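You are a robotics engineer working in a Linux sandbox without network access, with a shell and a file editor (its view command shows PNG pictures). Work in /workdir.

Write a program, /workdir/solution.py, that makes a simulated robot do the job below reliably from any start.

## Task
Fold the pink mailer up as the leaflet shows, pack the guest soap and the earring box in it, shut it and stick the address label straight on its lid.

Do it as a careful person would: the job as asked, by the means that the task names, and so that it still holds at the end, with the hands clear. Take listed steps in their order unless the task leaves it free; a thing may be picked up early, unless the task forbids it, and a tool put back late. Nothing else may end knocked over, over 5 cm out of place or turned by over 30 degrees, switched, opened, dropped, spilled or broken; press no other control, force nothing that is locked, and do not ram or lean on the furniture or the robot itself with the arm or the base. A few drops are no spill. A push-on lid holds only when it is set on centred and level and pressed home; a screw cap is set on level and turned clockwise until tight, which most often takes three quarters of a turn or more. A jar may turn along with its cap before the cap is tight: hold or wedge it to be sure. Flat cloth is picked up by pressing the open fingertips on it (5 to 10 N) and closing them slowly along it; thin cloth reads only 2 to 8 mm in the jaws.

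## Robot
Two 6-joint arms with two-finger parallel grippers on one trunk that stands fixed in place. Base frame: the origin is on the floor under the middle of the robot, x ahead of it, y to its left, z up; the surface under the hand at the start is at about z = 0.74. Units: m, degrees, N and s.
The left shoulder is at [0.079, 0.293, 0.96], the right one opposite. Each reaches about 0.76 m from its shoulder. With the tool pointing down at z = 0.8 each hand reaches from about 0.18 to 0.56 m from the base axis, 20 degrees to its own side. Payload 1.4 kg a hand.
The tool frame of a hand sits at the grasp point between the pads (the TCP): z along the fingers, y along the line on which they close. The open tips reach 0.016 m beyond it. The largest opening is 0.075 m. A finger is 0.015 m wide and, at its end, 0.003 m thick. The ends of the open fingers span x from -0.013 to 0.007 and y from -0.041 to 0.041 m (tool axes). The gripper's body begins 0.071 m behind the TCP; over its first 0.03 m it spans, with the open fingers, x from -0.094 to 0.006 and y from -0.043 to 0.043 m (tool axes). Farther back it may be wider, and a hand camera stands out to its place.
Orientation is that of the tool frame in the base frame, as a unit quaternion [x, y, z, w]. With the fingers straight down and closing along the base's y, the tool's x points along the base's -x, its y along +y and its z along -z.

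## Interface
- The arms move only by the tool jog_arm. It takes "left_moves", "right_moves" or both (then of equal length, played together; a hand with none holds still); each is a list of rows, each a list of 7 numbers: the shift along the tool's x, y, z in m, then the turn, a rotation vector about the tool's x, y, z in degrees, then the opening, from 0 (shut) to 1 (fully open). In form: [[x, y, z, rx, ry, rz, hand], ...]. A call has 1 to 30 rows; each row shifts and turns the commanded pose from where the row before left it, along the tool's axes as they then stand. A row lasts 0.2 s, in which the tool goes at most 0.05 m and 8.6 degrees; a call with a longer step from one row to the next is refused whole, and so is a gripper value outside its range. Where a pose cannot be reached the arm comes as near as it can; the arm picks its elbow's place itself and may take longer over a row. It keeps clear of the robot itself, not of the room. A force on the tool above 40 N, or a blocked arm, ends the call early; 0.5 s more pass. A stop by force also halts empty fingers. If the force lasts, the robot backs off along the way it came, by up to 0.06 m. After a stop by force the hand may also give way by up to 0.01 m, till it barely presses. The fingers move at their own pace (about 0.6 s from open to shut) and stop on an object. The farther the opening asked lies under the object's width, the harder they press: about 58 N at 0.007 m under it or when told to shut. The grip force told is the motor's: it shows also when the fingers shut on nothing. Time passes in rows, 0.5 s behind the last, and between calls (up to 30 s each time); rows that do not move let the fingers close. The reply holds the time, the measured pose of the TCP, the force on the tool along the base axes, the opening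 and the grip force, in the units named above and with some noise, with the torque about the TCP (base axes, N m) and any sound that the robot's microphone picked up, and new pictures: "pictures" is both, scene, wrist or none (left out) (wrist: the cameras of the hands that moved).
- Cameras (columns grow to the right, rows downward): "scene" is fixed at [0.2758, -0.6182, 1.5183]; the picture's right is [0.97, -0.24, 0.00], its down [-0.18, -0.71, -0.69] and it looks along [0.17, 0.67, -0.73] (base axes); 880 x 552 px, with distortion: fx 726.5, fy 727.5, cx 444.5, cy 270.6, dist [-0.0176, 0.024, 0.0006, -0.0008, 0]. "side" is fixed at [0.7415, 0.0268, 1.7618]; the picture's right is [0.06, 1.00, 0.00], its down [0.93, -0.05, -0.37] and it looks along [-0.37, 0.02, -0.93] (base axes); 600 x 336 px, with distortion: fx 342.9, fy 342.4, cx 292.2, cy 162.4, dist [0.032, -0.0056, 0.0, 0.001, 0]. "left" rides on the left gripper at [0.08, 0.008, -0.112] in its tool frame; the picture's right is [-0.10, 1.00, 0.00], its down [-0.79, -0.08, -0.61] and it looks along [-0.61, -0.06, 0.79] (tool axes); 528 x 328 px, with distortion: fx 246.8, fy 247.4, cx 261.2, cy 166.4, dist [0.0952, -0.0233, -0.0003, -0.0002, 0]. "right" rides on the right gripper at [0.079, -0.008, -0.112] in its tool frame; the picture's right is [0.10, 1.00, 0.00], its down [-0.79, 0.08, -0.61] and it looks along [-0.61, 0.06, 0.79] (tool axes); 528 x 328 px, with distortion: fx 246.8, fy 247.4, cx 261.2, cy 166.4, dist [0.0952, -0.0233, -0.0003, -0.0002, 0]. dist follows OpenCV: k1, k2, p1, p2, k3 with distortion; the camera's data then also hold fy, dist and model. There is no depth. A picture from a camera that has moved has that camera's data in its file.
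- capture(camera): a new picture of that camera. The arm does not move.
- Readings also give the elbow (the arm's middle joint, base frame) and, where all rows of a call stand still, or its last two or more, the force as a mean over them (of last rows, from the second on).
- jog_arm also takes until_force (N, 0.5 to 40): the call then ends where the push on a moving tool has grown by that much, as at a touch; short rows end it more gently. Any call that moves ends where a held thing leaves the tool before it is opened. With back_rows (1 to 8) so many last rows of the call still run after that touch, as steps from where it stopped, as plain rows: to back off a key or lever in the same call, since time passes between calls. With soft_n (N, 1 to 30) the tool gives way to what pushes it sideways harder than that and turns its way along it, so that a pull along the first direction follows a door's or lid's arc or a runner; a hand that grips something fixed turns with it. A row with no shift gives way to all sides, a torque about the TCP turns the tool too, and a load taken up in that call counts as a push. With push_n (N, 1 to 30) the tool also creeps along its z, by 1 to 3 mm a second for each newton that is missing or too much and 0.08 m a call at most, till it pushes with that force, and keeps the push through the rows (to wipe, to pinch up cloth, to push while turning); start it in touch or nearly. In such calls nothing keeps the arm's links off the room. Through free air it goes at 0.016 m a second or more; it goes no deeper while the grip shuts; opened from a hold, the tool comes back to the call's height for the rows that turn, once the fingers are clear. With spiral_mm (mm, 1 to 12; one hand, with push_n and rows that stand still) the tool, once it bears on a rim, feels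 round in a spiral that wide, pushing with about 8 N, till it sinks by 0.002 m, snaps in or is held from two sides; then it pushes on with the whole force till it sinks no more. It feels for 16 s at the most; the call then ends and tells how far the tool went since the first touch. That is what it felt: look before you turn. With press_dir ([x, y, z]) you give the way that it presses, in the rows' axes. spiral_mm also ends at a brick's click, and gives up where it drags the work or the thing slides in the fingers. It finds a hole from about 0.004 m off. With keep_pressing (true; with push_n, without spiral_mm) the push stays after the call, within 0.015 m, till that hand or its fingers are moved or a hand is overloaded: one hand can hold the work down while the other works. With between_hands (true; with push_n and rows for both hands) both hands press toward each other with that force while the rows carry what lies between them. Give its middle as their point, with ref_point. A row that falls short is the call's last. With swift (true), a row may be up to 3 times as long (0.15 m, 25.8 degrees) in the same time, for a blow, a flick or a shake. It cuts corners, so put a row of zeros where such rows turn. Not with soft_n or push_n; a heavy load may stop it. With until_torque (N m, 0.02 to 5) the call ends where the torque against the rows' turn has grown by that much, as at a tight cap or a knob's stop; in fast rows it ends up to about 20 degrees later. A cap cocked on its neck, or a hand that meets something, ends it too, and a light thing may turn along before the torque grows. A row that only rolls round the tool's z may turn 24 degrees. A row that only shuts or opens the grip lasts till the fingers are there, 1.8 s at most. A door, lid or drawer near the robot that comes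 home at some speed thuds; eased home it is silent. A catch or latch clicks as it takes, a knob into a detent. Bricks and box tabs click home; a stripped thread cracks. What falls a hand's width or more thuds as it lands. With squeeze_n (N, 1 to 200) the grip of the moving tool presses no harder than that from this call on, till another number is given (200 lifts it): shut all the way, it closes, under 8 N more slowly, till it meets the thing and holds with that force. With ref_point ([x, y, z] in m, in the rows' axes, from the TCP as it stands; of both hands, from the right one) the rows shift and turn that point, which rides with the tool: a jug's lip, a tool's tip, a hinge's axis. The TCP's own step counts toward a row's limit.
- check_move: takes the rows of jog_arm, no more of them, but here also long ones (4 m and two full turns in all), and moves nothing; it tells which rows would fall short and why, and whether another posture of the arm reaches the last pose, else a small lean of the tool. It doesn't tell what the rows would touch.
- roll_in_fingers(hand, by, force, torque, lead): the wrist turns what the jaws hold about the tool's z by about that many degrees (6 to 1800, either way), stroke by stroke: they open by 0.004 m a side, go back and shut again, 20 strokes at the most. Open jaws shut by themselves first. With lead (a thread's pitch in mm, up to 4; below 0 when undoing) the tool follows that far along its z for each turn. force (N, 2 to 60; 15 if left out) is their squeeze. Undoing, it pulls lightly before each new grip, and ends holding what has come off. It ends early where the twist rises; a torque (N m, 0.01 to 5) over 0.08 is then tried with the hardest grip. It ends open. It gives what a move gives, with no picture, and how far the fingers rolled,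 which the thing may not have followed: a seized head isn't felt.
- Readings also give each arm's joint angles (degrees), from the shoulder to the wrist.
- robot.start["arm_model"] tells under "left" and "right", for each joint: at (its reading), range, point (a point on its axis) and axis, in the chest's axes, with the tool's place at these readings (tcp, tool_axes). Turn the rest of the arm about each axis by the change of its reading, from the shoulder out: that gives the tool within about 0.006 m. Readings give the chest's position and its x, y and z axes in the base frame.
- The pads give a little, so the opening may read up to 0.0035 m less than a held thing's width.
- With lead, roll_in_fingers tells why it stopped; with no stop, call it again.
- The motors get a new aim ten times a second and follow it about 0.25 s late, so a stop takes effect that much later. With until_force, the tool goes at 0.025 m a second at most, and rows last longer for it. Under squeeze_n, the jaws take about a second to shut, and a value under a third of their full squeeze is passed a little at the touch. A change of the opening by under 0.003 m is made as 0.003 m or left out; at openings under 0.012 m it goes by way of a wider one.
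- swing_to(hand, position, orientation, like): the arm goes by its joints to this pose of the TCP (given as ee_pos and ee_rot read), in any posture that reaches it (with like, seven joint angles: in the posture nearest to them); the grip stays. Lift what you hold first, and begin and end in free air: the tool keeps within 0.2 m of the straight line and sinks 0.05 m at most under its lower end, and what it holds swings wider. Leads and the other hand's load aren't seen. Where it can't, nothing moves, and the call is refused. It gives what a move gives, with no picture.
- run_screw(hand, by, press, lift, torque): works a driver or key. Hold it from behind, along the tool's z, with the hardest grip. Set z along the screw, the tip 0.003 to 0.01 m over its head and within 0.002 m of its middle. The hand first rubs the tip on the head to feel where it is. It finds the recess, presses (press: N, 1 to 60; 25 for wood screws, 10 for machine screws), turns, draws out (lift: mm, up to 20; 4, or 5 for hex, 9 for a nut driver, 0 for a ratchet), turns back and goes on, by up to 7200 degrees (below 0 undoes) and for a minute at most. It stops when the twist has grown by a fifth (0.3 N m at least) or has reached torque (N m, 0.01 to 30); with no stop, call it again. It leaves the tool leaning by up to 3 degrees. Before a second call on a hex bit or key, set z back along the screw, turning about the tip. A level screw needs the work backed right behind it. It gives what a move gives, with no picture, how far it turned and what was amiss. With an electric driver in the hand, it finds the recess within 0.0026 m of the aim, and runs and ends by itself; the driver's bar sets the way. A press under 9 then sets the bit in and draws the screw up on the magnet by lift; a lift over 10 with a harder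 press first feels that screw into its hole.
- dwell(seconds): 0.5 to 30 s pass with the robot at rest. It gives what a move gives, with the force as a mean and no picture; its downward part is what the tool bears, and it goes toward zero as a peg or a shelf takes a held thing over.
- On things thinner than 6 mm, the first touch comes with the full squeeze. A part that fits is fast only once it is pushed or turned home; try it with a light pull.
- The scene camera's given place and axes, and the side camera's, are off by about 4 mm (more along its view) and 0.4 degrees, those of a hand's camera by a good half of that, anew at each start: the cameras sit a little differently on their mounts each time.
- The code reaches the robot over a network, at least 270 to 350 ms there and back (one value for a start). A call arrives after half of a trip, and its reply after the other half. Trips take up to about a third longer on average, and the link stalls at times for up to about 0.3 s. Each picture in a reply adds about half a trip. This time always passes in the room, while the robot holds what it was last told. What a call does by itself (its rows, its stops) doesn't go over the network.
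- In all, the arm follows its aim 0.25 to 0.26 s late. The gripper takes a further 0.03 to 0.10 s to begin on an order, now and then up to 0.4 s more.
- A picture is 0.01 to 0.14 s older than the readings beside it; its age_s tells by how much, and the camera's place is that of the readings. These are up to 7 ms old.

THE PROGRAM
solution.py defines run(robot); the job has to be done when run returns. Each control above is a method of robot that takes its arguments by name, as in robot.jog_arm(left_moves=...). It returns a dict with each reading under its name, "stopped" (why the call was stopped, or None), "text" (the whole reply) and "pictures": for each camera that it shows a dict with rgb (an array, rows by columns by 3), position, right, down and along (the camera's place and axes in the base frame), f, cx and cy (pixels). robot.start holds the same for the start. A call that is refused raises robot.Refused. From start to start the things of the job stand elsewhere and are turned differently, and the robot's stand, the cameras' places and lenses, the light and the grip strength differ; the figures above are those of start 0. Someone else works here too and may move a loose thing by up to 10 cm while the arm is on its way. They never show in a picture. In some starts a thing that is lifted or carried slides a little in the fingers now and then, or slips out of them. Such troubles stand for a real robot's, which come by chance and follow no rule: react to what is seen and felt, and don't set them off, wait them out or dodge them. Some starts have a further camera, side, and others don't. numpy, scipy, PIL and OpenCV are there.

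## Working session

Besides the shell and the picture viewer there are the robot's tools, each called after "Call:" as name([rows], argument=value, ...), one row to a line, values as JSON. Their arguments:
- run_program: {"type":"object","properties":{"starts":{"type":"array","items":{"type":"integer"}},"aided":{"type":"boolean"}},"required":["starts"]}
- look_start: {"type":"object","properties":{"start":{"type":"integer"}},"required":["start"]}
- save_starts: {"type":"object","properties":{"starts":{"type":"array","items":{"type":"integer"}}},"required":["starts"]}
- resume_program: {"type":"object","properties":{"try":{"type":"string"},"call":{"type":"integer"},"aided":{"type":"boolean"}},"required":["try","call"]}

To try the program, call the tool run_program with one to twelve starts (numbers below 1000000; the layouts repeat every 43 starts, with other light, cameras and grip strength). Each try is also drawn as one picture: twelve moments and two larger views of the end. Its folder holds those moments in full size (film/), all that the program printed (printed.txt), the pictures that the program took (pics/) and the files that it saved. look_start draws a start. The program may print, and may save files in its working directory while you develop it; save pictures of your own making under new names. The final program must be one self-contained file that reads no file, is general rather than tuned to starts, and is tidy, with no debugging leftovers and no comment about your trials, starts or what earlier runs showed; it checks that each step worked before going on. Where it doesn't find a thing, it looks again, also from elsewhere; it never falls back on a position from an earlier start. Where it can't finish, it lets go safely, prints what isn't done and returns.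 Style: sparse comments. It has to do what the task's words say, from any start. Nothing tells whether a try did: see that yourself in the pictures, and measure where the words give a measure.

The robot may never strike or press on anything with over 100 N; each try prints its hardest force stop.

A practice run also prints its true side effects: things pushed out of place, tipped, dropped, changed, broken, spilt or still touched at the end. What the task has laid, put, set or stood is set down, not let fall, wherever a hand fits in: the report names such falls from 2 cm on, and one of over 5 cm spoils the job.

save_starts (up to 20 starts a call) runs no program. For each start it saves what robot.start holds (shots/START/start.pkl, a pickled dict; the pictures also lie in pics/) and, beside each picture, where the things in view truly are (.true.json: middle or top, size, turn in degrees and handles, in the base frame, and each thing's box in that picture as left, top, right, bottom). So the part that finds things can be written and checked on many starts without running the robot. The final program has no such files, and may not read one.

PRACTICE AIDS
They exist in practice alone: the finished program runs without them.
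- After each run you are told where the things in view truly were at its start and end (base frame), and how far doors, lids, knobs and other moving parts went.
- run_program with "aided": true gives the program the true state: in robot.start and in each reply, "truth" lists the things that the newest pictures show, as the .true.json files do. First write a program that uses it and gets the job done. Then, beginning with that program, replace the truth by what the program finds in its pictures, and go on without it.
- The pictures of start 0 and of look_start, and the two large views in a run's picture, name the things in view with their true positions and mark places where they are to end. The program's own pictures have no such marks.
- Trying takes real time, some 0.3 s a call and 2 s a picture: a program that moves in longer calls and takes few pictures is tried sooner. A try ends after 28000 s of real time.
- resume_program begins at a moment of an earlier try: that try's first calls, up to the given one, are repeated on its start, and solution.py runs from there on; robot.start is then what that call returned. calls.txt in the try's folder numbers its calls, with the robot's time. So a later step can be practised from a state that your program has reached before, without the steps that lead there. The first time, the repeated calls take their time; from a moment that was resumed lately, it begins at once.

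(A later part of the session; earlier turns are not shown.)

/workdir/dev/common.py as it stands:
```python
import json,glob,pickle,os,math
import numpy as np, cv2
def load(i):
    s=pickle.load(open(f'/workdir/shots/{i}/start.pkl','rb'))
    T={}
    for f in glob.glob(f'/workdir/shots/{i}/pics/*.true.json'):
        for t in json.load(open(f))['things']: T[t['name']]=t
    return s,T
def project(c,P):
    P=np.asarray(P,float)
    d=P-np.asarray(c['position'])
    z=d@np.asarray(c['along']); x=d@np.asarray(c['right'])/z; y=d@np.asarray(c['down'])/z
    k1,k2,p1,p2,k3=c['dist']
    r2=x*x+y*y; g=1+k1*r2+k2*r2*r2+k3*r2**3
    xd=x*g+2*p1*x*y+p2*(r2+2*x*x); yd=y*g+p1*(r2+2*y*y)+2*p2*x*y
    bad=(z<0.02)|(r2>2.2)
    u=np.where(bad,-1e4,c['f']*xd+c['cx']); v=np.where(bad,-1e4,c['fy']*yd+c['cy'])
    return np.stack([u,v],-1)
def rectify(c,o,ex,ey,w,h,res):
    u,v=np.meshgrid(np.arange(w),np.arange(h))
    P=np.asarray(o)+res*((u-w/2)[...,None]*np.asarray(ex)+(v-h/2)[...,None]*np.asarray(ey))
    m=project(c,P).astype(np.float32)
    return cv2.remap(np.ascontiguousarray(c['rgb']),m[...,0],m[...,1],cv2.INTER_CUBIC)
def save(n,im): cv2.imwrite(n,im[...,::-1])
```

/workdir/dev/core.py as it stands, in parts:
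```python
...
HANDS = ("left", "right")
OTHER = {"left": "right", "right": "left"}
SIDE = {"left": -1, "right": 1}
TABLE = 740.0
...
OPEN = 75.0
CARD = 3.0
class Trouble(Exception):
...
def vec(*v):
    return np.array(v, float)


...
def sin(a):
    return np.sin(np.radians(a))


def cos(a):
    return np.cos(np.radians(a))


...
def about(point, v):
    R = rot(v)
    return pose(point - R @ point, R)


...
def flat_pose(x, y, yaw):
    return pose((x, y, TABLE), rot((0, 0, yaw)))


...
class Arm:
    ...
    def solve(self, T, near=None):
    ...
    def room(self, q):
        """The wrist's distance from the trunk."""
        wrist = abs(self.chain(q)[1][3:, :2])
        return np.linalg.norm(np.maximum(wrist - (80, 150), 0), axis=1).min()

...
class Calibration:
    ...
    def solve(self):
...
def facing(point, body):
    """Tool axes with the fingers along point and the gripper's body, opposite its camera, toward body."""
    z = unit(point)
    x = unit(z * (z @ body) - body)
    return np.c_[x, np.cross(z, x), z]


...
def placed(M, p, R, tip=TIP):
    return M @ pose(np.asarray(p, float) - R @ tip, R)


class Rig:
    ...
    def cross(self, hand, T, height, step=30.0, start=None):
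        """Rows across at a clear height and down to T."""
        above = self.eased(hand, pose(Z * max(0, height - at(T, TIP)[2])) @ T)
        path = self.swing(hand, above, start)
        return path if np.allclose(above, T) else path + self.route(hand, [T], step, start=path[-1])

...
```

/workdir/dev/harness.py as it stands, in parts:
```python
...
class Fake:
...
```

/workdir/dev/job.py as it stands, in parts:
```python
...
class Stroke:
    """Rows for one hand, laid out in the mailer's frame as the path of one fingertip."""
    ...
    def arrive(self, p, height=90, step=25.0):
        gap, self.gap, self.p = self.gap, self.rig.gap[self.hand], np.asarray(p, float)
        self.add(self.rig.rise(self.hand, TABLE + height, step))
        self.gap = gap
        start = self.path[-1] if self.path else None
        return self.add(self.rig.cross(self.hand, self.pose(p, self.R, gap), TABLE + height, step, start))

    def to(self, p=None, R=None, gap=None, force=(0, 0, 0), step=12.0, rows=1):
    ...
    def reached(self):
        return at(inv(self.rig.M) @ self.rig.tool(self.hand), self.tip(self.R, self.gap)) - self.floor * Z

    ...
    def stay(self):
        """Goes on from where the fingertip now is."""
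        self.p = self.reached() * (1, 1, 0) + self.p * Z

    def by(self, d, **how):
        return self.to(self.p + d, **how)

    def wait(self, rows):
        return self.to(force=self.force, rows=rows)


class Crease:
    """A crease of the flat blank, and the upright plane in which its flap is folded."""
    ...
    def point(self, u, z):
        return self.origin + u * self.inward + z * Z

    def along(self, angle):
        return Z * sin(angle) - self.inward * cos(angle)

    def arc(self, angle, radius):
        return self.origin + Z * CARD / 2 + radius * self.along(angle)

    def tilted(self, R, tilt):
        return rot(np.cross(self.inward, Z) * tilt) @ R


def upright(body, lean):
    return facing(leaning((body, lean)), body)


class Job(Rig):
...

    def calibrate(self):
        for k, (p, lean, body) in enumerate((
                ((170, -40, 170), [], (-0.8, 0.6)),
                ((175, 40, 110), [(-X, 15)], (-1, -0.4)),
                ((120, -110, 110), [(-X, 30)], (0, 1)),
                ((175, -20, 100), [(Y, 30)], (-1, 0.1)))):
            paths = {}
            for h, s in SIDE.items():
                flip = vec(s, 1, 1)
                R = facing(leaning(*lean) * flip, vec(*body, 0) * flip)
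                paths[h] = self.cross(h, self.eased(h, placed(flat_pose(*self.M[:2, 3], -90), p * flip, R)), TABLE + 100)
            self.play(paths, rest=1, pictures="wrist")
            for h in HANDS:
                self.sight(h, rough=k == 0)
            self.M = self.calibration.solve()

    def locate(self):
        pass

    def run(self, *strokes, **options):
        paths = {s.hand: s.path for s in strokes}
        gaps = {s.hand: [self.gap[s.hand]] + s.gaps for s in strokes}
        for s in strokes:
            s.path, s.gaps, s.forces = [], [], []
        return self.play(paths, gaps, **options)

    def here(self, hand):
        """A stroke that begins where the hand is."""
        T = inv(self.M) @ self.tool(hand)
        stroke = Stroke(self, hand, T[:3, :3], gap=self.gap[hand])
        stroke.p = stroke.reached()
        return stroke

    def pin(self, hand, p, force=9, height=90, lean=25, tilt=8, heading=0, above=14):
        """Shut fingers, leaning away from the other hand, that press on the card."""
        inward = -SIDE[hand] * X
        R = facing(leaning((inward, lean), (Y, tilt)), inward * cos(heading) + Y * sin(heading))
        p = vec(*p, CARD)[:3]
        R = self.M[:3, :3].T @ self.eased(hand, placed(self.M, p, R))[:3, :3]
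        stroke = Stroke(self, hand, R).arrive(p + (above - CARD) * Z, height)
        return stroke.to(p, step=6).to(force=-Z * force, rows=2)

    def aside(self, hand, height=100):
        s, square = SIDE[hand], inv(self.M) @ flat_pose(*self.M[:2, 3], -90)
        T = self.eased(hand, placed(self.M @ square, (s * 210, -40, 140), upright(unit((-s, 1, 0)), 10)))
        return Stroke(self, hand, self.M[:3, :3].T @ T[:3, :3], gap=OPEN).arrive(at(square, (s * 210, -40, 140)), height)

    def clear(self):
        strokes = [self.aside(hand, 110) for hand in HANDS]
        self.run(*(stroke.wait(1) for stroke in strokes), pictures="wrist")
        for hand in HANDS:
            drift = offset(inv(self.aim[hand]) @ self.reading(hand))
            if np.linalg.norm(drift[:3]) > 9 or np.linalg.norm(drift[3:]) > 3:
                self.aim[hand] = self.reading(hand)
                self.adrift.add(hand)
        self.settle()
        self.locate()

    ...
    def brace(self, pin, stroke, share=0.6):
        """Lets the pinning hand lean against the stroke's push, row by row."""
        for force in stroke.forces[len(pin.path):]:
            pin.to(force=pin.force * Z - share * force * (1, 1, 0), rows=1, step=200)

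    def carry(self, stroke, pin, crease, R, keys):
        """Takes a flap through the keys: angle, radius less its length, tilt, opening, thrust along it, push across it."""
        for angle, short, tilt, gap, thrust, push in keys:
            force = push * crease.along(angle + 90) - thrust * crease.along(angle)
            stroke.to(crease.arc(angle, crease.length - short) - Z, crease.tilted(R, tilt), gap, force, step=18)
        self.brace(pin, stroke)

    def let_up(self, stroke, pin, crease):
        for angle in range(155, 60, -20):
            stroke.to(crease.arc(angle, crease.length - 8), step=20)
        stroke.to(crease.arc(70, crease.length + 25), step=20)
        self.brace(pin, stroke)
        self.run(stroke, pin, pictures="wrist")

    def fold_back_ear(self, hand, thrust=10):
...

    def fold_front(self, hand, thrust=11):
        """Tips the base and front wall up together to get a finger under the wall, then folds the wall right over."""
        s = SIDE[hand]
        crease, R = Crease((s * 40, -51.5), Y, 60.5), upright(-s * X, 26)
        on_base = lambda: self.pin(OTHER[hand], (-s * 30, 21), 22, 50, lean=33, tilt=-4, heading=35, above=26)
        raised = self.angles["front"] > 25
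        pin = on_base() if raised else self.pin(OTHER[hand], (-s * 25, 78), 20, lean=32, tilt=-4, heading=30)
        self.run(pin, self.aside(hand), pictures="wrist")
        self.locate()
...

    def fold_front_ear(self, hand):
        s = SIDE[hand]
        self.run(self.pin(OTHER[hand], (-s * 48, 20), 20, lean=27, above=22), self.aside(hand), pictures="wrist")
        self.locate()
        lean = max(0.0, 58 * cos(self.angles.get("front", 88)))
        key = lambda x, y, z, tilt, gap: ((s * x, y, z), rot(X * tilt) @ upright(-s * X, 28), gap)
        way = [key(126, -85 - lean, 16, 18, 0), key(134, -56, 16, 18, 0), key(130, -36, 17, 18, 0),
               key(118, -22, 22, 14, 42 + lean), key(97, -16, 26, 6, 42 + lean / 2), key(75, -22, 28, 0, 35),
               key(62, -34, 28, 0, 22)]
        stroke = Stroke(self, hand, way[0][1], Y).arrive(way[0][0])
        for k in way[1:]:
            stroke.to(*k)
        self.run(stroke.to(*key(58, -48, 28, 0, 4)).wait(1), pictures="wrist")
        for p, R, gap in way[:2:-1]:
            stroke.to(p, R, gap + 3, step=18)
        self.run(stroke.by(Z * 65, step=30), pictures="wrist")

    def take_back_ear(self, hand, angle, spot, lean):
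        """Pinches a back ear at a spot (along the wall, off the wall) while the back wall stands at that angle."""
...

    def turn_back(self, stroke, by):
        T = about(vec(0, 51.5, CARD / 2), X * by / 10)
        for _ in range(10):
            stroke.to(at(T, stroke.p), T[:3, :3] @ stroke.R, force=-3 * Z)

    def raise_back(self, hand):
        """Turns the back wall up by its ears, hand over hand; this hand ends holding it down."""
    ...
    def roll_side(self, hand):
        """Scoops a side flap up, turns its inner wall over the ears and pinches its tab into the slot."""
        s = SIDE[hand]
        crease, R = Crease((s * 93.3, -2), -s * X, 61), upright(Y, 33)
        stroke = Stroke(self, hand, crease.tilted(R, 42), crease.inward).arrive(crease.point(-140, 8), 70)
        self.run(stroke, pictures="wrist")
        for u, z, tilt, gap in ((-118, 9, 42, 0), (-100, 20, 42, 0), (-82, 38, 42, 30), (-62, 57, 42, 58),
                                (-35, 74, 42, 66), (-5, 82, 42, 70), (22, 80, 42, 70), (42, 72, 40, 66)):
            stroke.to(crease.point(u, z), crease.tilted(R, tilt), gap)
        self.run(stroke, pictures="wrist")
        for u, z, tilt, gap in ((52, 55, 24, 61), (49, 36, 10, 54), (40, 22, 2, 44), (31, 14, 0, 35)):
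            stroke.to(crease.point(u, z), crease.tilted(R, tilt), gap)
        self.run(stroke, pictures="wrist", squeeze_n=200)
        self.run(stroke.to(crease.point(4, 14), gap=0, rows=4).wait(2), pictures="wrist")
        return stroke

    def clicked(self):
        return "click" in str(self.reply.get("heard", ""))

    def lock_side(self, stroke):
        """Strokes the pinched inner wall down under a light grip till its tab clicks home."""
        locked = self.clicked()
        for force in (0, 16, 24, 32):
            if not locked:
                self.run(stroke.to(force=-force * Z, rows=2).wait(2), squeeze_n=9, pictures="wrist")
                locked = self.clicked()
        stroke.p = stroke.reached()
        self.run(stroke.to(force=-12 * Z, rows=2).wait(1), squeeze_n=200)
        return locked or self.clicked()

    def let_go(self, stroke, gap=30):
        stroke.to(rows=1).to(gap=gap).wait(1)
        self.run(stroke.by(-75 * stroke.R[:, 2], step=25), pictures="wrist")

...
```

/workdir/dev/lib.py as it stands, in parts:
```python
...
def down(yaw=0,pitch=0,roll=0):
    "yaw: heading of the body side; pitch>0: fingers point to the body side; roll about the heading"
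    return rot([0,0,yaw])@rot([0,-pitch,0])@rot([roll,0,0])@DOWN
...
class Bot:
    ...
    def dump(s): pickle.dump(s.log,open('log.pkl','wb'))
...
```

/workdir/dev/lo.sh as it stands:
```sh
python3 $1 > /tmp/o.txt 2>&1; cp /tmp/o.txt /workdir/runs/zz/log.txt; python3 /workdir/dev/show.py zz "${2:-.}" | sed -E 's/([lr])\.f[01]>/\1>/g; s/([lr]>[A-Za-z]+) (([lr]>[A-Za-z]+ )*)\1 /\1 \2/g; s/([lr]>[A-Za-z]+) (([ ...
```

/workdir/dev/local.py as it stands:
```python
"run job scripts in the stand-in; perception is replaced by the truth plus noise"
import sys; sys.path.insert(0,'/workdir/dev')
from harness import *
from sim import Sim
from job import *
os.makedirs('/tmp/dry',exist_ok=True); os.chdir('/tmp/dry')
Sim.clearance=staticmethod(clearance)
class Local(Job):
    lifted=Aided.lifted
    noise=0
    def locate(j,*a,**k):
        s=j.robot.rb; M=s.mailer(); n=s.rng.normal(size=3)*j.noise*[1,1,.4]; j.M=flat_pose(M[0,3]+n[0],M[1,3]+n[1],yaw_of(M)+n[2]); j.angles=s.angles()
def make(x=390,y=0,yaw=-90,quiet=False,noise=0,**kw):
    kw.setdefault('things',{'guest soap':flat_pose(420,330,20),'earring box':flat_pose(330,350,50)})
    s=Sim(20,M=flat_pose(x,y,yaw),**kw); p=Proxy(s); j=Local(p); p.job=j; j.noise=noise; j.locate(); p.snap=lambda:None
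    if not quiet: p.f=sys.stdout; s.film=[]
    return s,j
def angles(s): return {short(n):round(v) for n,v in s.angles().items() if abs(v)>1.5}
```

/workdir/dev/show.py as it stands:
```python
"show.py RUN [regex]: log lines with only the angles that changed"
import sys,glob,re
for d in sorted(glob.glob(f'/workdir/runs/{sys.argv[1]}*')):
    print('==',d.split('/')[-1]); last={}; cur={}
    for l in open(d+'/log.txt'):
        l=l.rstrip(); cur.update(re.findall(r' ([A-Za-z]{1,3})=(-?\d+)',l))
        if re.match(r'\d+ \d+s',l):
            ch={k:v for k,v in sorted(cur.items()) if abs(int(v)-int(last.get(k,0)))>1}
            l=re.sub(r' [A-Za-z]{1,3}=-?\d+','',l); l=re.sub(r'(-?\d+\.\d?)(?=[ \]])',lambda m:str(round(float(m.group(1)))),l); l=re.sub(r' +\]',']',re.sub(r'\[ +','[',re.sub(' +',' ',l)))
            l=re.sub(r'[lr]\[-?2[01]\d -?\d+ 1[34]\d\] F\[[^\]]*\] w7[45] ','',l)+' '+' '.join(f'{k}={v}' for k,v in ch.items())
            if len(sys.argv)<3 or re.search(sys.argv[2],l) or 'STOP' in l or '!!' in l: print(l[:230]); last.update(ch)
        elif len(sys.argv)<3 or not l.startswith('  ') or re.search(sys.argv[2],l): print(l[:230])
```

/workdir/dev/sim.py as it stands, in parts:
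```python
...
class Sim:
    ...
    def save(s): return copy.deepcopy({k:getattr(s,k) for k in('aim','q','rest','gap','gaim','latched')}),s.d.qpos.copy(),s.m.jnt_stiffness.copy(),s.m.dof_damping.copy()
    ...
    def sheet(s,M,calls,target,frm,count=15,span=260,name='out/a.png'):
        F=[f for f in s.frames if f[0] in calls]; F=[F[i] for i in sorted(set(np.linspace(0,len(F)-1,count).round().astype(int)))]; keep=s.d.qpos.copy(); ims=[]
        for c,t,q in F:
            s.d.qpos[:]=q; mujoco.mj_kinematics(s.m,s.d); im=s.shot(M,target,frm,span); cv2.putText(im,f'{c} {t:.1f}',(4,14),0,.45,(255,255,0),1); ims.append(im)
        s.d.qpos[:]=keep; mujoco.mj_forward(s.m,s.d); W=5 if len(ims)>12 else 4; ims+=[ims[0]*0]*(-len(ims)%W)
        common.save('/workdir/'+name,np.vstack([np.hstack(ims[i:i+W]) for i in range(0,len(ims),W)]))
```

View /workdir/out/a.png

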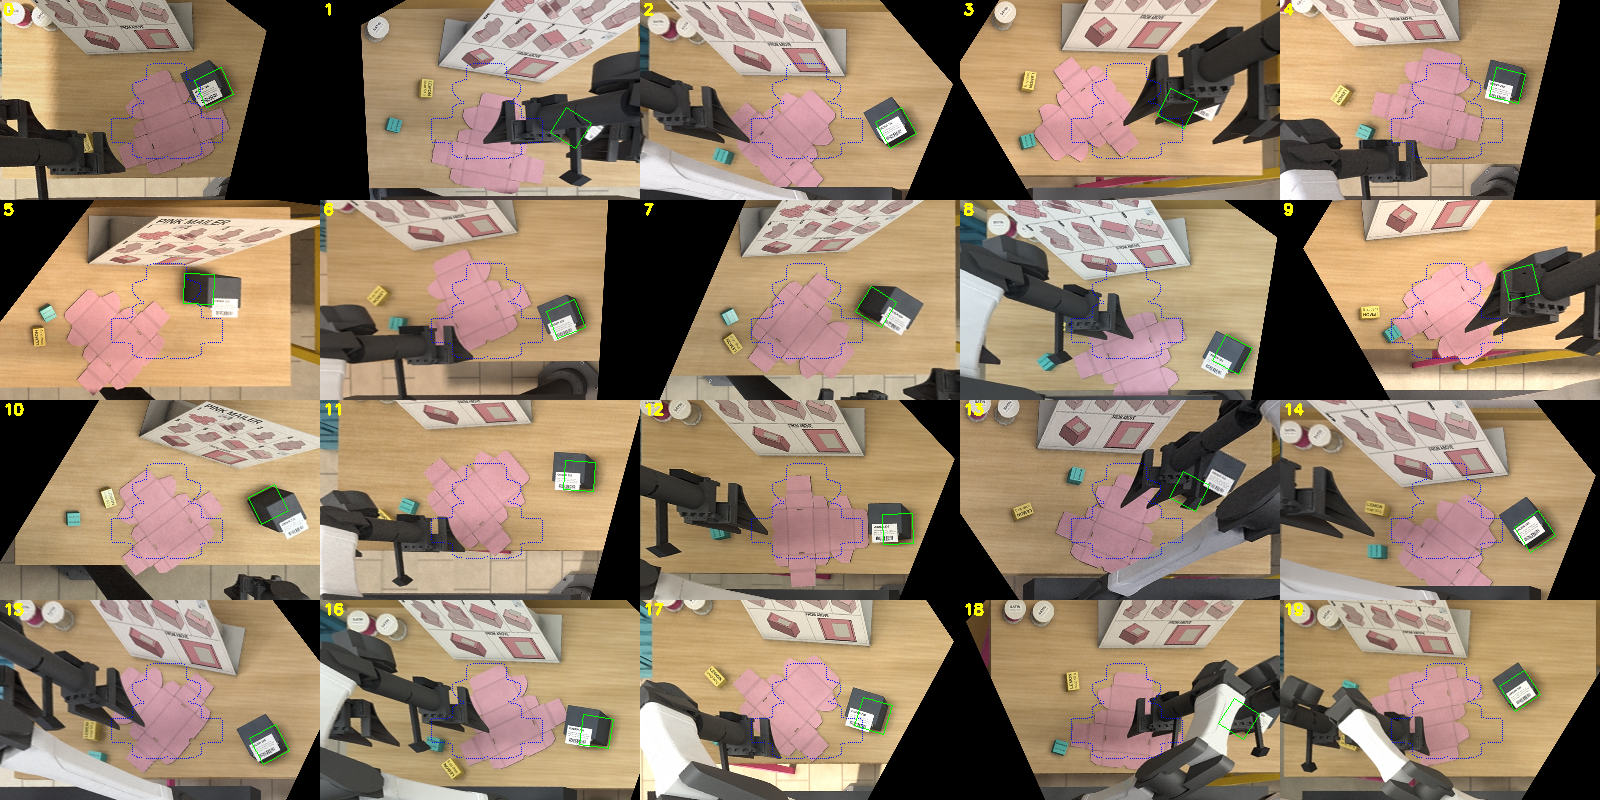

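```bash
cd /workdir; cp dev/job.py dev/job_ctx10.py; python3 - <<'E'
import re
s=open('dev/job.py').read()
a=s.index('    def fold_front(self'); b=s.index('    def fold_front_ear(')
s=s[:a]+'''    def crease_back(self, hand):
        """Bends the back wall up once, so that the base rocks off the table when that wall is pressed down."""
        stroke, lean = self.take_back_ear(hand, self.angles["back"] * self.seated(), (34, 31), 0)
        turn = 62 - lean - self.angles["back"] * self.seated() / 2
        self.turn_back(stroke, turn)
        self.run(stroke, pictures="wrist")
        self.turn_back(stroke, -0.55 * turn, 3)
        self.run(stroke.to(gap=36).wait(1).by(-55 * stroke.R[:, 2], step=25), pictures="wrist")

    def seated(self):
        return 0

    def fold_front(self, hand):
        """Gets a finger under the front wall while the base is rocked up, then folds the wall right over."""
        s = SIDE[hand]
        crease, R = Crease((s * 40, -51.5), Y, 60.5), upright(-s * X, 26)
        on_base = lambda: self.pin(OTHER[hand], (-s * 30, 21), 22, 50, lean=33, tilt=-4, heading=35, above=26)
        raised = self.angles["front"] > 25
        pin = on_base() if raised else self.pin(OTHER[hand], (-s * 25, 84), 12, lean=32, tilt=-4, heading=30, above=28)
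        self.run(pin, self.aside(hand), pictures="wrist")
        self.locate()
        pin.stay()
        stroke = Stroke(self, hand, crease.tilted(R, 22), -Y, OPEN).arrive(crease.point(-74, 30), 110)
        stroke.to(crease.point(-72, 9), crease.tilted(R, 28), step=20).to(crease.point(-47, 9))
        self.run(stroke, pictures="wrist")
        if not raised:
            pin = on_base()
            self.run(pin, pictures="wrist")
            self.locate()
            pin.stay()
        self.carry(stroke, pin, crease, R, (
            (22, 10, 28, OPEN, 0, 2), (38, 12, 28, OPEN, 0, 4), (56, 14, 28, 65, 0, 5), (76, 14, 24, 50, 0, 6),
            (94, 13, 21, 38, 0, 6), (112, 13, 21, 30, 0, 6)))
        self.run(stroke, pin, pictures="wrist")
        self.locate()
        if self.angles["front"] < 75:
            raise Trouble("the front wall did not come up")
        pin.stay()
        self.carry(stroke, pin, crease, R, [(angle, 10, 21, 25, 0, push) for angle, push in ((134, 7), (148, 10), (154, 18))])
        self.run(stroke.wait(1), pin, pictures="wrist")
        self.let_up(stroke, pin, crease, 135)

    def crease_side(self, hand):
        """Slips shut fingers under the front edge of a side flap while the base is rocked up, and bends the flap up."""
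        s = SIDE[hand]
        crease = Crease((s * 93.3, -30), -s * X, 46)
        R = facing(vec(0, sin(60), -cos(60)), s * X)
        stroke = Stroke(self, hand, R).arrive((s * 142, -68, 22), 110).to((s * 142, -58, 8)).to((s * 142, -30, 8))
        self.run(stroke, self.aside(OTHER[hand]), pictures="wrist")
        self.locate()
        pin = self.pin(OTHER[hand], (-s * 30, 18), 18, 110, lean=18, heading=10, above=26)
        self.run(pin, pictures="wrist")
        self.locate()
        pin.stay()
        for angle, push in ((20, 2), (36, 3), (52, 4), (66, 4), (76, 4)):
            stroke.to(crease.arc(angle, 42) - 8 * crease.along(angle + 90), force=push * crease.along(angle + 90))
        self.brace(pin, stroke)
        self.run(stroke, pin, pictures="wrist")
        stroke.to((s * 146, -34, 14)).by(-45 * R[:, 2] * (1, 1, 0), step=20).by(vec(0, 0, 60), step=30)
        self.brace(pin, stroke)
        self.run(stroke, pin, pictures="wrist")

'''+s[b:]
s=s.replace('''    def let_up(self, stroke, pin, crease):
        for angle in range(155, 60, -20):''','''    def let_up(self, stroke, pin, crease, start=155):
        for angle in range(start, 60, -20):''')
s=s.replace('''    def turn_back(self, stroke, by):
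        T = about(vec(0, 51.5, CARD / 2), X * by / 10)
        for _ in range(10):''','''    def turn_back(self, stroke, by, steps=10):
        T = about(vec(0, 51.5, CARD / 2), X * by / steps)
        for _ in range(steps):''')
a=s.index('        stroke = Stroke(self, hand, crease.tilted(R, 42), crease.inward).arrive'); b=s.index('        for u, z, tilt, gap in ((52, 55')
s=s[:a]+'''        end = crease.arc(self.angles[hand + " wall"], 128)
        low = max(8, end[2] - 22)
        stroke = Stroke(self, hand, crease.tilted(R, 42), crease.inward).arrive(crease.point(93.3 - s * end[0] - 14, low), 125)
        self.run(stroke, pictures="wrist")
        way = [(-118, 9, 42, 0), (-100, 20, 42, 0), (-82, 38, 42, 30), (-62, 57, 42, 58),
               (-35, 73, 42, 66), (-5, 79, 42, 70), (22, 78, 42, 70), (42, 72, 40, 66)]
        for u, z, tilt, gap in way:
            if z > low - 20:
                stroke.to(crease.point(u, max(z, low - 8)), crease.tilted(R, tilt), gap)
        self.run(stroke, pictures="wrist")
'''+s[b:]
a=s.index('        for force in (0, 16, 24, 32):'); b=s.index('        stroke.p = stroke.reached()\n        self.run(stroke.to(force=-12')
s=s[:a]+'''        for squeeze, force in ((9, 16), (9, 24), (9, 31), (14, 34)):
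            if not locked:
                self.run(stroke.to(force=-force * Z, rows=2).wait(2), squeeze_n=squeeze, pictures="wrist")
                locked = self.clicked()
'''+s[b:]
s=s.replace("placed(flat_pose(*self.M[:2, 3], -90), p * flip, R)), TABLE + 100)","placed(centre, p * flip, R)), TABLE + 100)").replace('''    def calibrate(self):
''','''    def calibrate(self):
        centre = flat_pose(max(self.M[0, 3], 380), self.M[1, 3], -90)
''')
s=s.replace("def pin(self, hand, p, force=9, height=90,","def pin(self, hand, p, force=9, height=100,")
s=s.replace("def aside(self, hand, height=100):","def aside(self, hand, height=120):").replace("self.aside(hand, 110) for hand","self.aside(hand) for hand")
open('dev/job.py','w').write(s)
E
cat > /tmp/t2.py <<'E'
import sys; sys.path.insert(0,'/workdir/dev')
from local import *
s,j=make(410,-25,-90,impratio=100)
j.clear()
for h in HANDS[::-1]: j.fold_back_ear(h)
j.clear()
j.crease_back('right'); j.clear()
j.fold_front('left')
for h in HANDS: j.fold_front_ear(h)
j.clear(); n0=j.robot.n
pickle.dump((s.save(),j.aim),open('/tmp/half.pkl','wb'))
for h in HANDS: j.crease_side(h); j.clear()
n1=j.robot.n
hold=j.raise_back('right'); j.locate()
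st=j.roll_side('left'); print(j.lock_side(st))
j.let_go(hold); j.run(j.aside('right'))
j.locate(); st2=j.roll_side('right'); print(j.lock_side(st2))
j.let_go(st,20); j.let_go(st2,20); j.clear()
pickle.dump((s.save(),j.aim),open('/tmp/box.pkl','wb'))
s.sheet(j.M,range(n0+1,n1+1),(0,0,40),(0.8,-0.5,0.4),span=450)
E
time sh dev/lo.sh /tmp/t2.py | tail -n +14
```

```text
13 43s take_back_ear:334 r[88 85 33] F[0 0 0] w2 M(-1,1,0)  r>RBE 
14 50s crease_back:254 r[89 43 46] F[0 0 2] w2 M(0,-11,1,t1)  r>RBE B=49
15 51s crease_back:254 r[90 39 45] F[0 0 2] w2 M(3,-16,2,t1)  r>RBE B=51 RBE=92
16 57s crease_back:256 r[87 49 94] F[0 0 0] w36 M(-0,-0,-1,t22)  r>RBE B=23 RBE=90
17 60s clear:180 M(-1,-3,-3,t22) 
18 64s fold_front:268 r[24 87 6] F[1 0 13] w-2 M(-1,-2,-2,t22)  r>back 
19 69s fold_front:273 l[-35 -65 31] F[0 0 0] w75 M(0,1,0,t22)  l>front r>back 
20 72s fold_front:276 r[27 24 6] F[0 0 22] w-2 M(-1,-5,-1,t2)  l>front r>back r>base F=20
21 75s fold_front:282 l[-36 -20 52] F[0 -5 1] w30 r[27 30 6] F[0 4 23] w-2 M(-1,2,-1)  l>front r>base F=111
22 77s fold_front:288 l[-35 1 29] F[1 -8 15] w25 r[28 29 6] F[0 5 23] w-2 M(-0,0,-0)  l>front r>base F=155
23 79s let_up:226 l[-32 -68 89] F[0 0 0] w25 r[28 29 6] F[0 0 23] w-2 M(-0,0,-0)  l>front r>base F=80
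24 84s fold_front_ear:313 l[-198 -60 142] F[0 0 0] w75 r[44 16 6] F[0 0 19] w-2 M(8,3,-0)  r>base r.palm>front 
25 91s fold_front_ear:323 l[-69 -51 27] F[-5 0 0] w22 M(-0,1,-0)  l>LFE l>front r>base LFE=153
26 92s fold_front_ear:323 l[-66 -50 27] F[-5 0 1] w6 M(-0,0,-0)  l>LFE l>front r>base F=89 LFE=173
27 96s fold_front_ear:326 l[-111 -50 82] F[0 0 0] w55 M(-0,1,-0)  l>LFE l>front r>base F=80 LFE=90
28 100s fold_front_ear:313 l[-44 17 6] F[0 0 19] w-2 M(6,-8,-1)  l>base l>LFE r>base NEAR (7, 'body', 'body', 4) 
29 106s fold_front_ear:323 r[67 -50 27] F[5 1 2] w6 M(0,1,0)  l>base r>RFE r>front F=89 RFE=173
30 107s fold_front_ear:323 r[67 -50 27] F[5 1 1] w6 M(0,1,0)  l>base r>RFE r>front 
31 111s fold_front_ear:326 r[111 -50 82] F[0 0 0] w55 M(0,1,0)  l>base r>RFE r>front F=80 RFE=90
32 115s clear:180 l[-196 -66 140] F[0 0 0] w75 M(-5,-3,-1,t22)  l>base 
Traceback (most recent call last):
  File "/tmp/t2.py", line 12, in <module>
    for h in HANDS: j.crease_side(h); j.clear()
                    ~~~~~~~~~~~~~^^^
  File "/workdir/dev/job.py", line 296, in crease_side
    stroke = Stroke(self, hand, R).arrive((s * 142, -68, 22), 110).to((s * 142, -58, 8)).to((s * 142, -30, 8))
             ~~~~~~~~~~~~~~~~~~~~~~~~~~~~^^^^^^^^^^^^^^^^^^^^^^^^^
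  File "/workdir/dev/job.py", line 38, in arrive
    return self.add(self.rig.cross(self.hand, self.pose(p, self.R, gap), TABLE + height, step, start))
                    ~~~~~~~~~~~~~~^^^^^^^^^^^^^^^^^^^^^^^^^^^^^^^^^^^^^^^^^^^^^^^^^^^^^^^^^^^^^^^^^^^
  File "/workdir/dev/core.py", line 596, in cross
    above = self.eased(hand, pose(Z * max(0, height - at(T, TIP)[2])) @ T)
  File "/workdir/dev/core.py", line 507, in eased
    raise Unreachable("a place is out of reach")
core.Unreachable: a place is out of reach
real	0m26.134s
user	0m26.225s
sys	0m0.062s
```

```bash
cd /workdir; cat > /tmp/r1.py <<'E'
import sys; sys.path.insert(0,'/workdir/dev')
from harness import *
from job import *
f=Fake(20); j=Job(f); arm=j.arms['right']; print(arm.limits)
for x,y in ((350,0),(410,0),(410,80),(410,-80),(470,0)):
  M=flat_pose(x,y,-90)
  for body in (1,-1):
    out=[]
    for h in (0,20,40,60,80):
      for tilt in (50,60):
        d=Y*cos(h)-X*sin(h); R=facing(d*sin(tilt)-Z*cos(tilt),body*np.cross(d,Z))
        try:
            qs=[arm.solve(placed(M,p,R)) for p in ((142,-68,8),(142,-30,8),(110,-30,45))]
            ok=all(((q>arm.limits[:,0]+3)&(q<arm.limits[:,1]-3)).all() for q in qs)
            out.append(f'{h}/{tilt}:{"ok" if ok else "lim"}{min(arm.room(q) for q in qs):.0f}')
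        except Unreachable: out.append(f'{h}/{tilt}:--')
    print(x,y,body,*out)
M=flat_pose(410,0,-90)
for tilt in (30,40,45,50):
    for body in (1,-1):
        try: print(tilt,body,arm.solve(placed(M,(142,-30,8),facing(Y*sin(tilt)-Z*cos(tilt),body*X))))
        except Unreachable: print(tilt,body,'--')
E
python3 /tmp/r1.py
```

```text
[[-148.  173.]
 [ -88.  118.]
 [   2.  175.]
 [ -88.   88.]
 [   2.  178.]
 [-118.  118.]]
350 0 1 0/50:-- 0/60:-- 20/50:-- 20/60:-- 40/50:lim146 40/60:-- 60/50:ok188 60/60:ok187 80/50:ok244 80/60:ok251
350 0 -1 0/50:ok51 0/60:ok34 20/50:ok55 20/60:-- 40/50:-- 40/60:-- 60/50:-- 60/60:-- 80/50:-- 80/60:--
410 0 1 0/50:lim107 0/60:-- 20/50:ok138 20/60:-- 40/50:ok180 40/60:-- 60/50:ok233 60/60:ok228 80/50:ok296 80/60:ok300
410 0 -1 0/50:ok98 0/60:ok78 20/50:ok89 20/60:-- 40/50:ok114 40/60:-- 60/50:lim152 60/60:-- 80/50:-- 80/60:--
410 80 1 0/50:-- 0/60:-- 20/50:ok111 20/60:lim97 40/50:ok148 40/60:lim137 60/50:ok196 60/60:ok187 80/50:ok255 80/60:ok250
410 80 -1 0/50:ok107 0/60:ok87 20/50:ok91 20/60:ok72 40/50:ok93 40/60:lim80 60/50:ok121 60/60:lim115 80/50:-- 80/60:--
410 -80 1 0/50:-- 0/60:-- 20/50:ok181 20/60:-- 40/50:ok232 40/60:ok226 60/50:ok294 60/60:ok292 80/50:ok343 80/60:ok349
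410 -80 -1 0/50:ok104 0/60:-- 20/50:lim124 20/60:-- 40/50:lim156 40/60:-- 60/50:-- 60/60:-- 80/50:-- 80/60:--
470 0 1 0/50:ok149 0/60:lim131 20/50:ok180 20/60:lim165 40/50:ok226 40/60:ok214 60/50:ok284 60/60:ok276 80/50:ok350 80/60:ok353
470 0 -1 0/50:ok148 0/60:ok126 20/50:ok136 20/60:lim119 40/50:ok155 40/60:lim145 60/50:-- 60/60:lim192 80/50:-- 80/60:--
30 1 [ 26.7  22.8 147.6 -17.8 103.  113.5]
30 -1 [ 41.3  28.9 134.5  -6.8 109.3 -52.7]
40 1 [ 29.6  27.2 155.4 -38.7 108.5 113.5]
40 -1 [ 44.7  31.  141.4 -23.3 116.9 -52.8]
45 1 [ 31.1  31.6 158.4 -50.6 111.4 113.1]
45 -1 [ 46.4  33.5 144.2 -32.3 120.8 -53.4]
50 1 [ 32.6  37.7 160.6 -63.5 114.3 112.3]
50 -1 [ 48.1  36.9 146.5 -41.9 124.8 -54.4]
```

```bash
cd /workdir; python3 - <<'E'
s=open('dev/job.py').read()
a=s.index('    def crease_side(self'); b=s.index('    def fold_front_ear(')
s=s[:a]+'''    def crease_side(self, hand):
        """Slips shut fingers under the end of a side flap while the base is rocked up, and bends the flap up."""
        s = SIDE[hand]
        crease = Crease((s * 93.3, -28), -s * X, 128)
        hold = lambda y, force, height: self.pin(OTHER[hand], (-s * 30, y), force, height, lean=18, heading=10, above=30)
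        pin = hold(84, 12, 110)
        self.run(pin, self.aside(hand), pictures="wrist")
        self.locate()
        stroke = Stroke(self, hand, crease.tilted(upright(Y, 33), 42), crease.inward).arrive(crease.point(-140, 14), 110)
        self.run(stroke.to(crease.point(-130, 9)).to(crease.point(-114, 10)).to(crease.point(-111, 20)), pictures="wrist")
        pin = hold(18, 16, 40)
        self.run(pin, pictures="wrist")
        self.locate()
        pin.stay()
        for angle in (18, 30, 42, 54, 66, 77):
            stroke.to(crease.arc(angle, 110), force=1.5 * crease.along(angle + 90), step=25)
        self.run(stroke, pictures="wrist")
        self.run(stroke.to(crease.arc(55, 114), step=25).to(crease.arc(42, 150), step=20), pictures="wrist")

'''+s[b:]
a=s.index('        end = crease.arc(self.angles[hand'); b=s.index('        for u, z, tilt, gap in ((52, 55')
s=s[:a]+'''        low = max(self.angles[hand + " wall"] - 9, 4)
        stroke = Stroke(self, hand, crease.tilted(R, 42), crease.inward).arrive(crease.arc(low, 146), 125)
        self.run(stroke.to(crease.arc(low, 112)), pictures="wrist")
        for angle, radius, gap in ((25, 110, 0), (40, 110, 0), (54, 104, 10), (68, 92, 34), (82, 82, 58), (94, 78, 70)):
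            if angle > low:
                stroke.to(crease.arc(angle, radius), gap=gap, step=16)
        self.run(stroke.to(crease.point(22, 78)).to(crease.point(42, 72), crease.tilted(R, 40), 66), pictures="wrist")
'''+s[b:]
open('dev/job.py','w').write(s)
E
time sh dev/lo.sh /tmp/t2.py | tail -n +33
```

```text
32 115s clear:180 l[-196 -66 140] F[0 0 0] w75 M(-5,-3,-1,t22)  l>base 
33 119s crease_side:297 l[-195 -70 140] F[0 0 0] w75 r[28 83 5] F[0 0 11] w-2 M(-1,-2,-2,t22)  r>back 
34 123s crease_side:300 l[-210 -21 21] F[-2 0 0] w-2 M(0,1,0,t23)  l>LI r>back LI=3 LT=3 LW=2
35 127s crease_side:302 r[26 17 5] F[0 0 14] w-2 M(2,3,-1)  l>LI r>back r>base r.palm>front LI=8 LT=9 LW=7
36 129s crease_side:307 l[-120 -25 110] F[-1 0 -1] w-2 M(0,0,-0)  l>LI r>base LI=16 LT=24 LW=61
37 131s crease_side:308 l[-208 -21 105] F[0 0 0] w-2 M(0,0,-0)  l>LI r>base LI=4 LT=9 LW=28
38 134s clear:180 l[-191 -78 142] F[0 0 0] w75 M(1,4,-0,t22)  r>base 
39 139s crease_side:297 l[-28 82 5] F[0 0 11] w-2 M(-0,1,0,t22)  l>back 
40 144s crease_side:300 r[210 -21 20] F[3 0 0] w-2 M(-0,1,-0,t22)  l>back r>RI RI=3 RT=3
41 148s crease_side:302 l[-25 17 5] F[0 0 14] w-2 M(-2,3,0)  l>back l>base l.palm>front r>RI RI=8 RT=9 RW=7
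42 150s crease_side:307 r[119 -25 111] F[1 0 -1] w-2 M(-0,0,0)  l>base r>RI RI=15 RT=20 RW=63
43 152s crease_side:308 r[208 -22 104] F[0 0 0] w-2 M(-0,0,0)  l>base r>RI RI=5 RT=9 RW=30
44 156s clear:180 l[-192 -77 140] F[0 0 0] w75 M(-1,4,0,t22)  l>base 
45 160s take_back_ear:333 l[-89 86 32] F[0 0 0] w2 M(1,1,-0,t22)  l>LBE 
46 167s raise_back:346 l[-90 51 44] F[-7 1 1] w2 M(-1,-17,-1)  l>LBE B=36
47 168s raise_back:346 l[-89 47 46] F[1 0 2] w1 M(0,-18,-1)  l>LBE B=39
48 172s take_back_ear:333 r[89 56 49] F[2 1 1] w2 M(-0,-2,0)  l>LBE r>RBE B=36
49 174s raise_back:349 l[-86 16 77] F[0 0 0] w36 M(-1,-8,0,t2)  l>LBE r>RBE B=31
50 179s raise_back:351 l[-194 -78 142] F[0 0 0] w75 r[89 26 42] F[0 -1 16] w2 M(2,-20,3)  r>RBE B=67 RBE=92
51 183s raise_back:355 r[85 21 40] F[-1 7 22] w2 M(-4,-12,1)  r>RBE r>RFE B=83
52 187s roll_side:365 l[-200 2 42] F[0 0 0] w-2 M(1,1,-1)  r>RBE r>RFE F=82
53 191s roll_side:369 l[-79 2 54] F[-1 0 1] w66 M(1,1,-1)  l>LI r>RBE r>RFE LI=25 LT=62 LW=86 RBE=90
54 194s roll_side:372 l[-78 6 20] F[0 1 2] w35 M(1,1,-2)  l>LW l>LI r>RBE r>RFE LI=69 LT=84 LW=88
55 197s roll_side:373 l[-89 4 18] F[0 0 2] w8 M(1,1,-1) !! heard: click  l>LW l>LI r>RBE r>RFE LI=91 LT=90 LW=90
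56 198s lock_side:387 l[-89 4 17] F[1 0 9] w8 M(1,0,-1)  l>LW l>LI r>RBE r>RFE F=84
True
57 201s let_go:392 r[88 -50 66] F[0 0 0] w30 M(3,-1,-1)  l>LW l>LI r>RBE r>RFE r>front NEAR (5, 'j4', 'trunk', 9) F=82 RFE=87
58 206s M(3,-0,-1)  l>LW l>LI r>front NEAR (5, 'j4', 'trunk', 0) 
59 210s roll_side:365 r[199 1 44] F[0 0 0] w-2 M(-0,0,0)  l>LW l>LI 
60 215s roll_side:369 r[77 3 56] F[1 0 1] w66 M(-1,0,0)  l>LW l>LI r>RI RFE=89 RI=25 RT=56 RW=89
61 219s roll_side:372 r[78 5 19] F[0 0 3] w35 M(-1,0,0)  l>LW l>LI r>RI r>RW RI=69 RT=84
62 221s roll_side:373 r[89 4 17] F[-1 0 0] w8 M(-1,-0,0) !! heard: click  l>LW l>LI r>RI r>RW RI=91 RT=90
63 223s lock_side:387 r[89 4 17] F[-1 0 10] w8 M(-1,-0,0)  l>LW l>LI r>RI r>RW 
True
64 225s let_go:392 l[-96 -36 80] F[0 0 0] w20 M(-2,-0,0)  l>LW l>LI r>RI r>RW 
65 227s let_go:392 r[98 -38 79] F[0 0 0] w20 M(6,1,-0)  r>RI r>RW NEAR (30, 'cam', 'trunk', 5) 
66 231s clear:180 l[-198 -69 140] F[0 0 0] w75 M(6,1,-0)  NEAR (30, 'cam', 'trunk', 0) 
real	0m44.841s
user	0m44.960s
sys	0m0.074s
```

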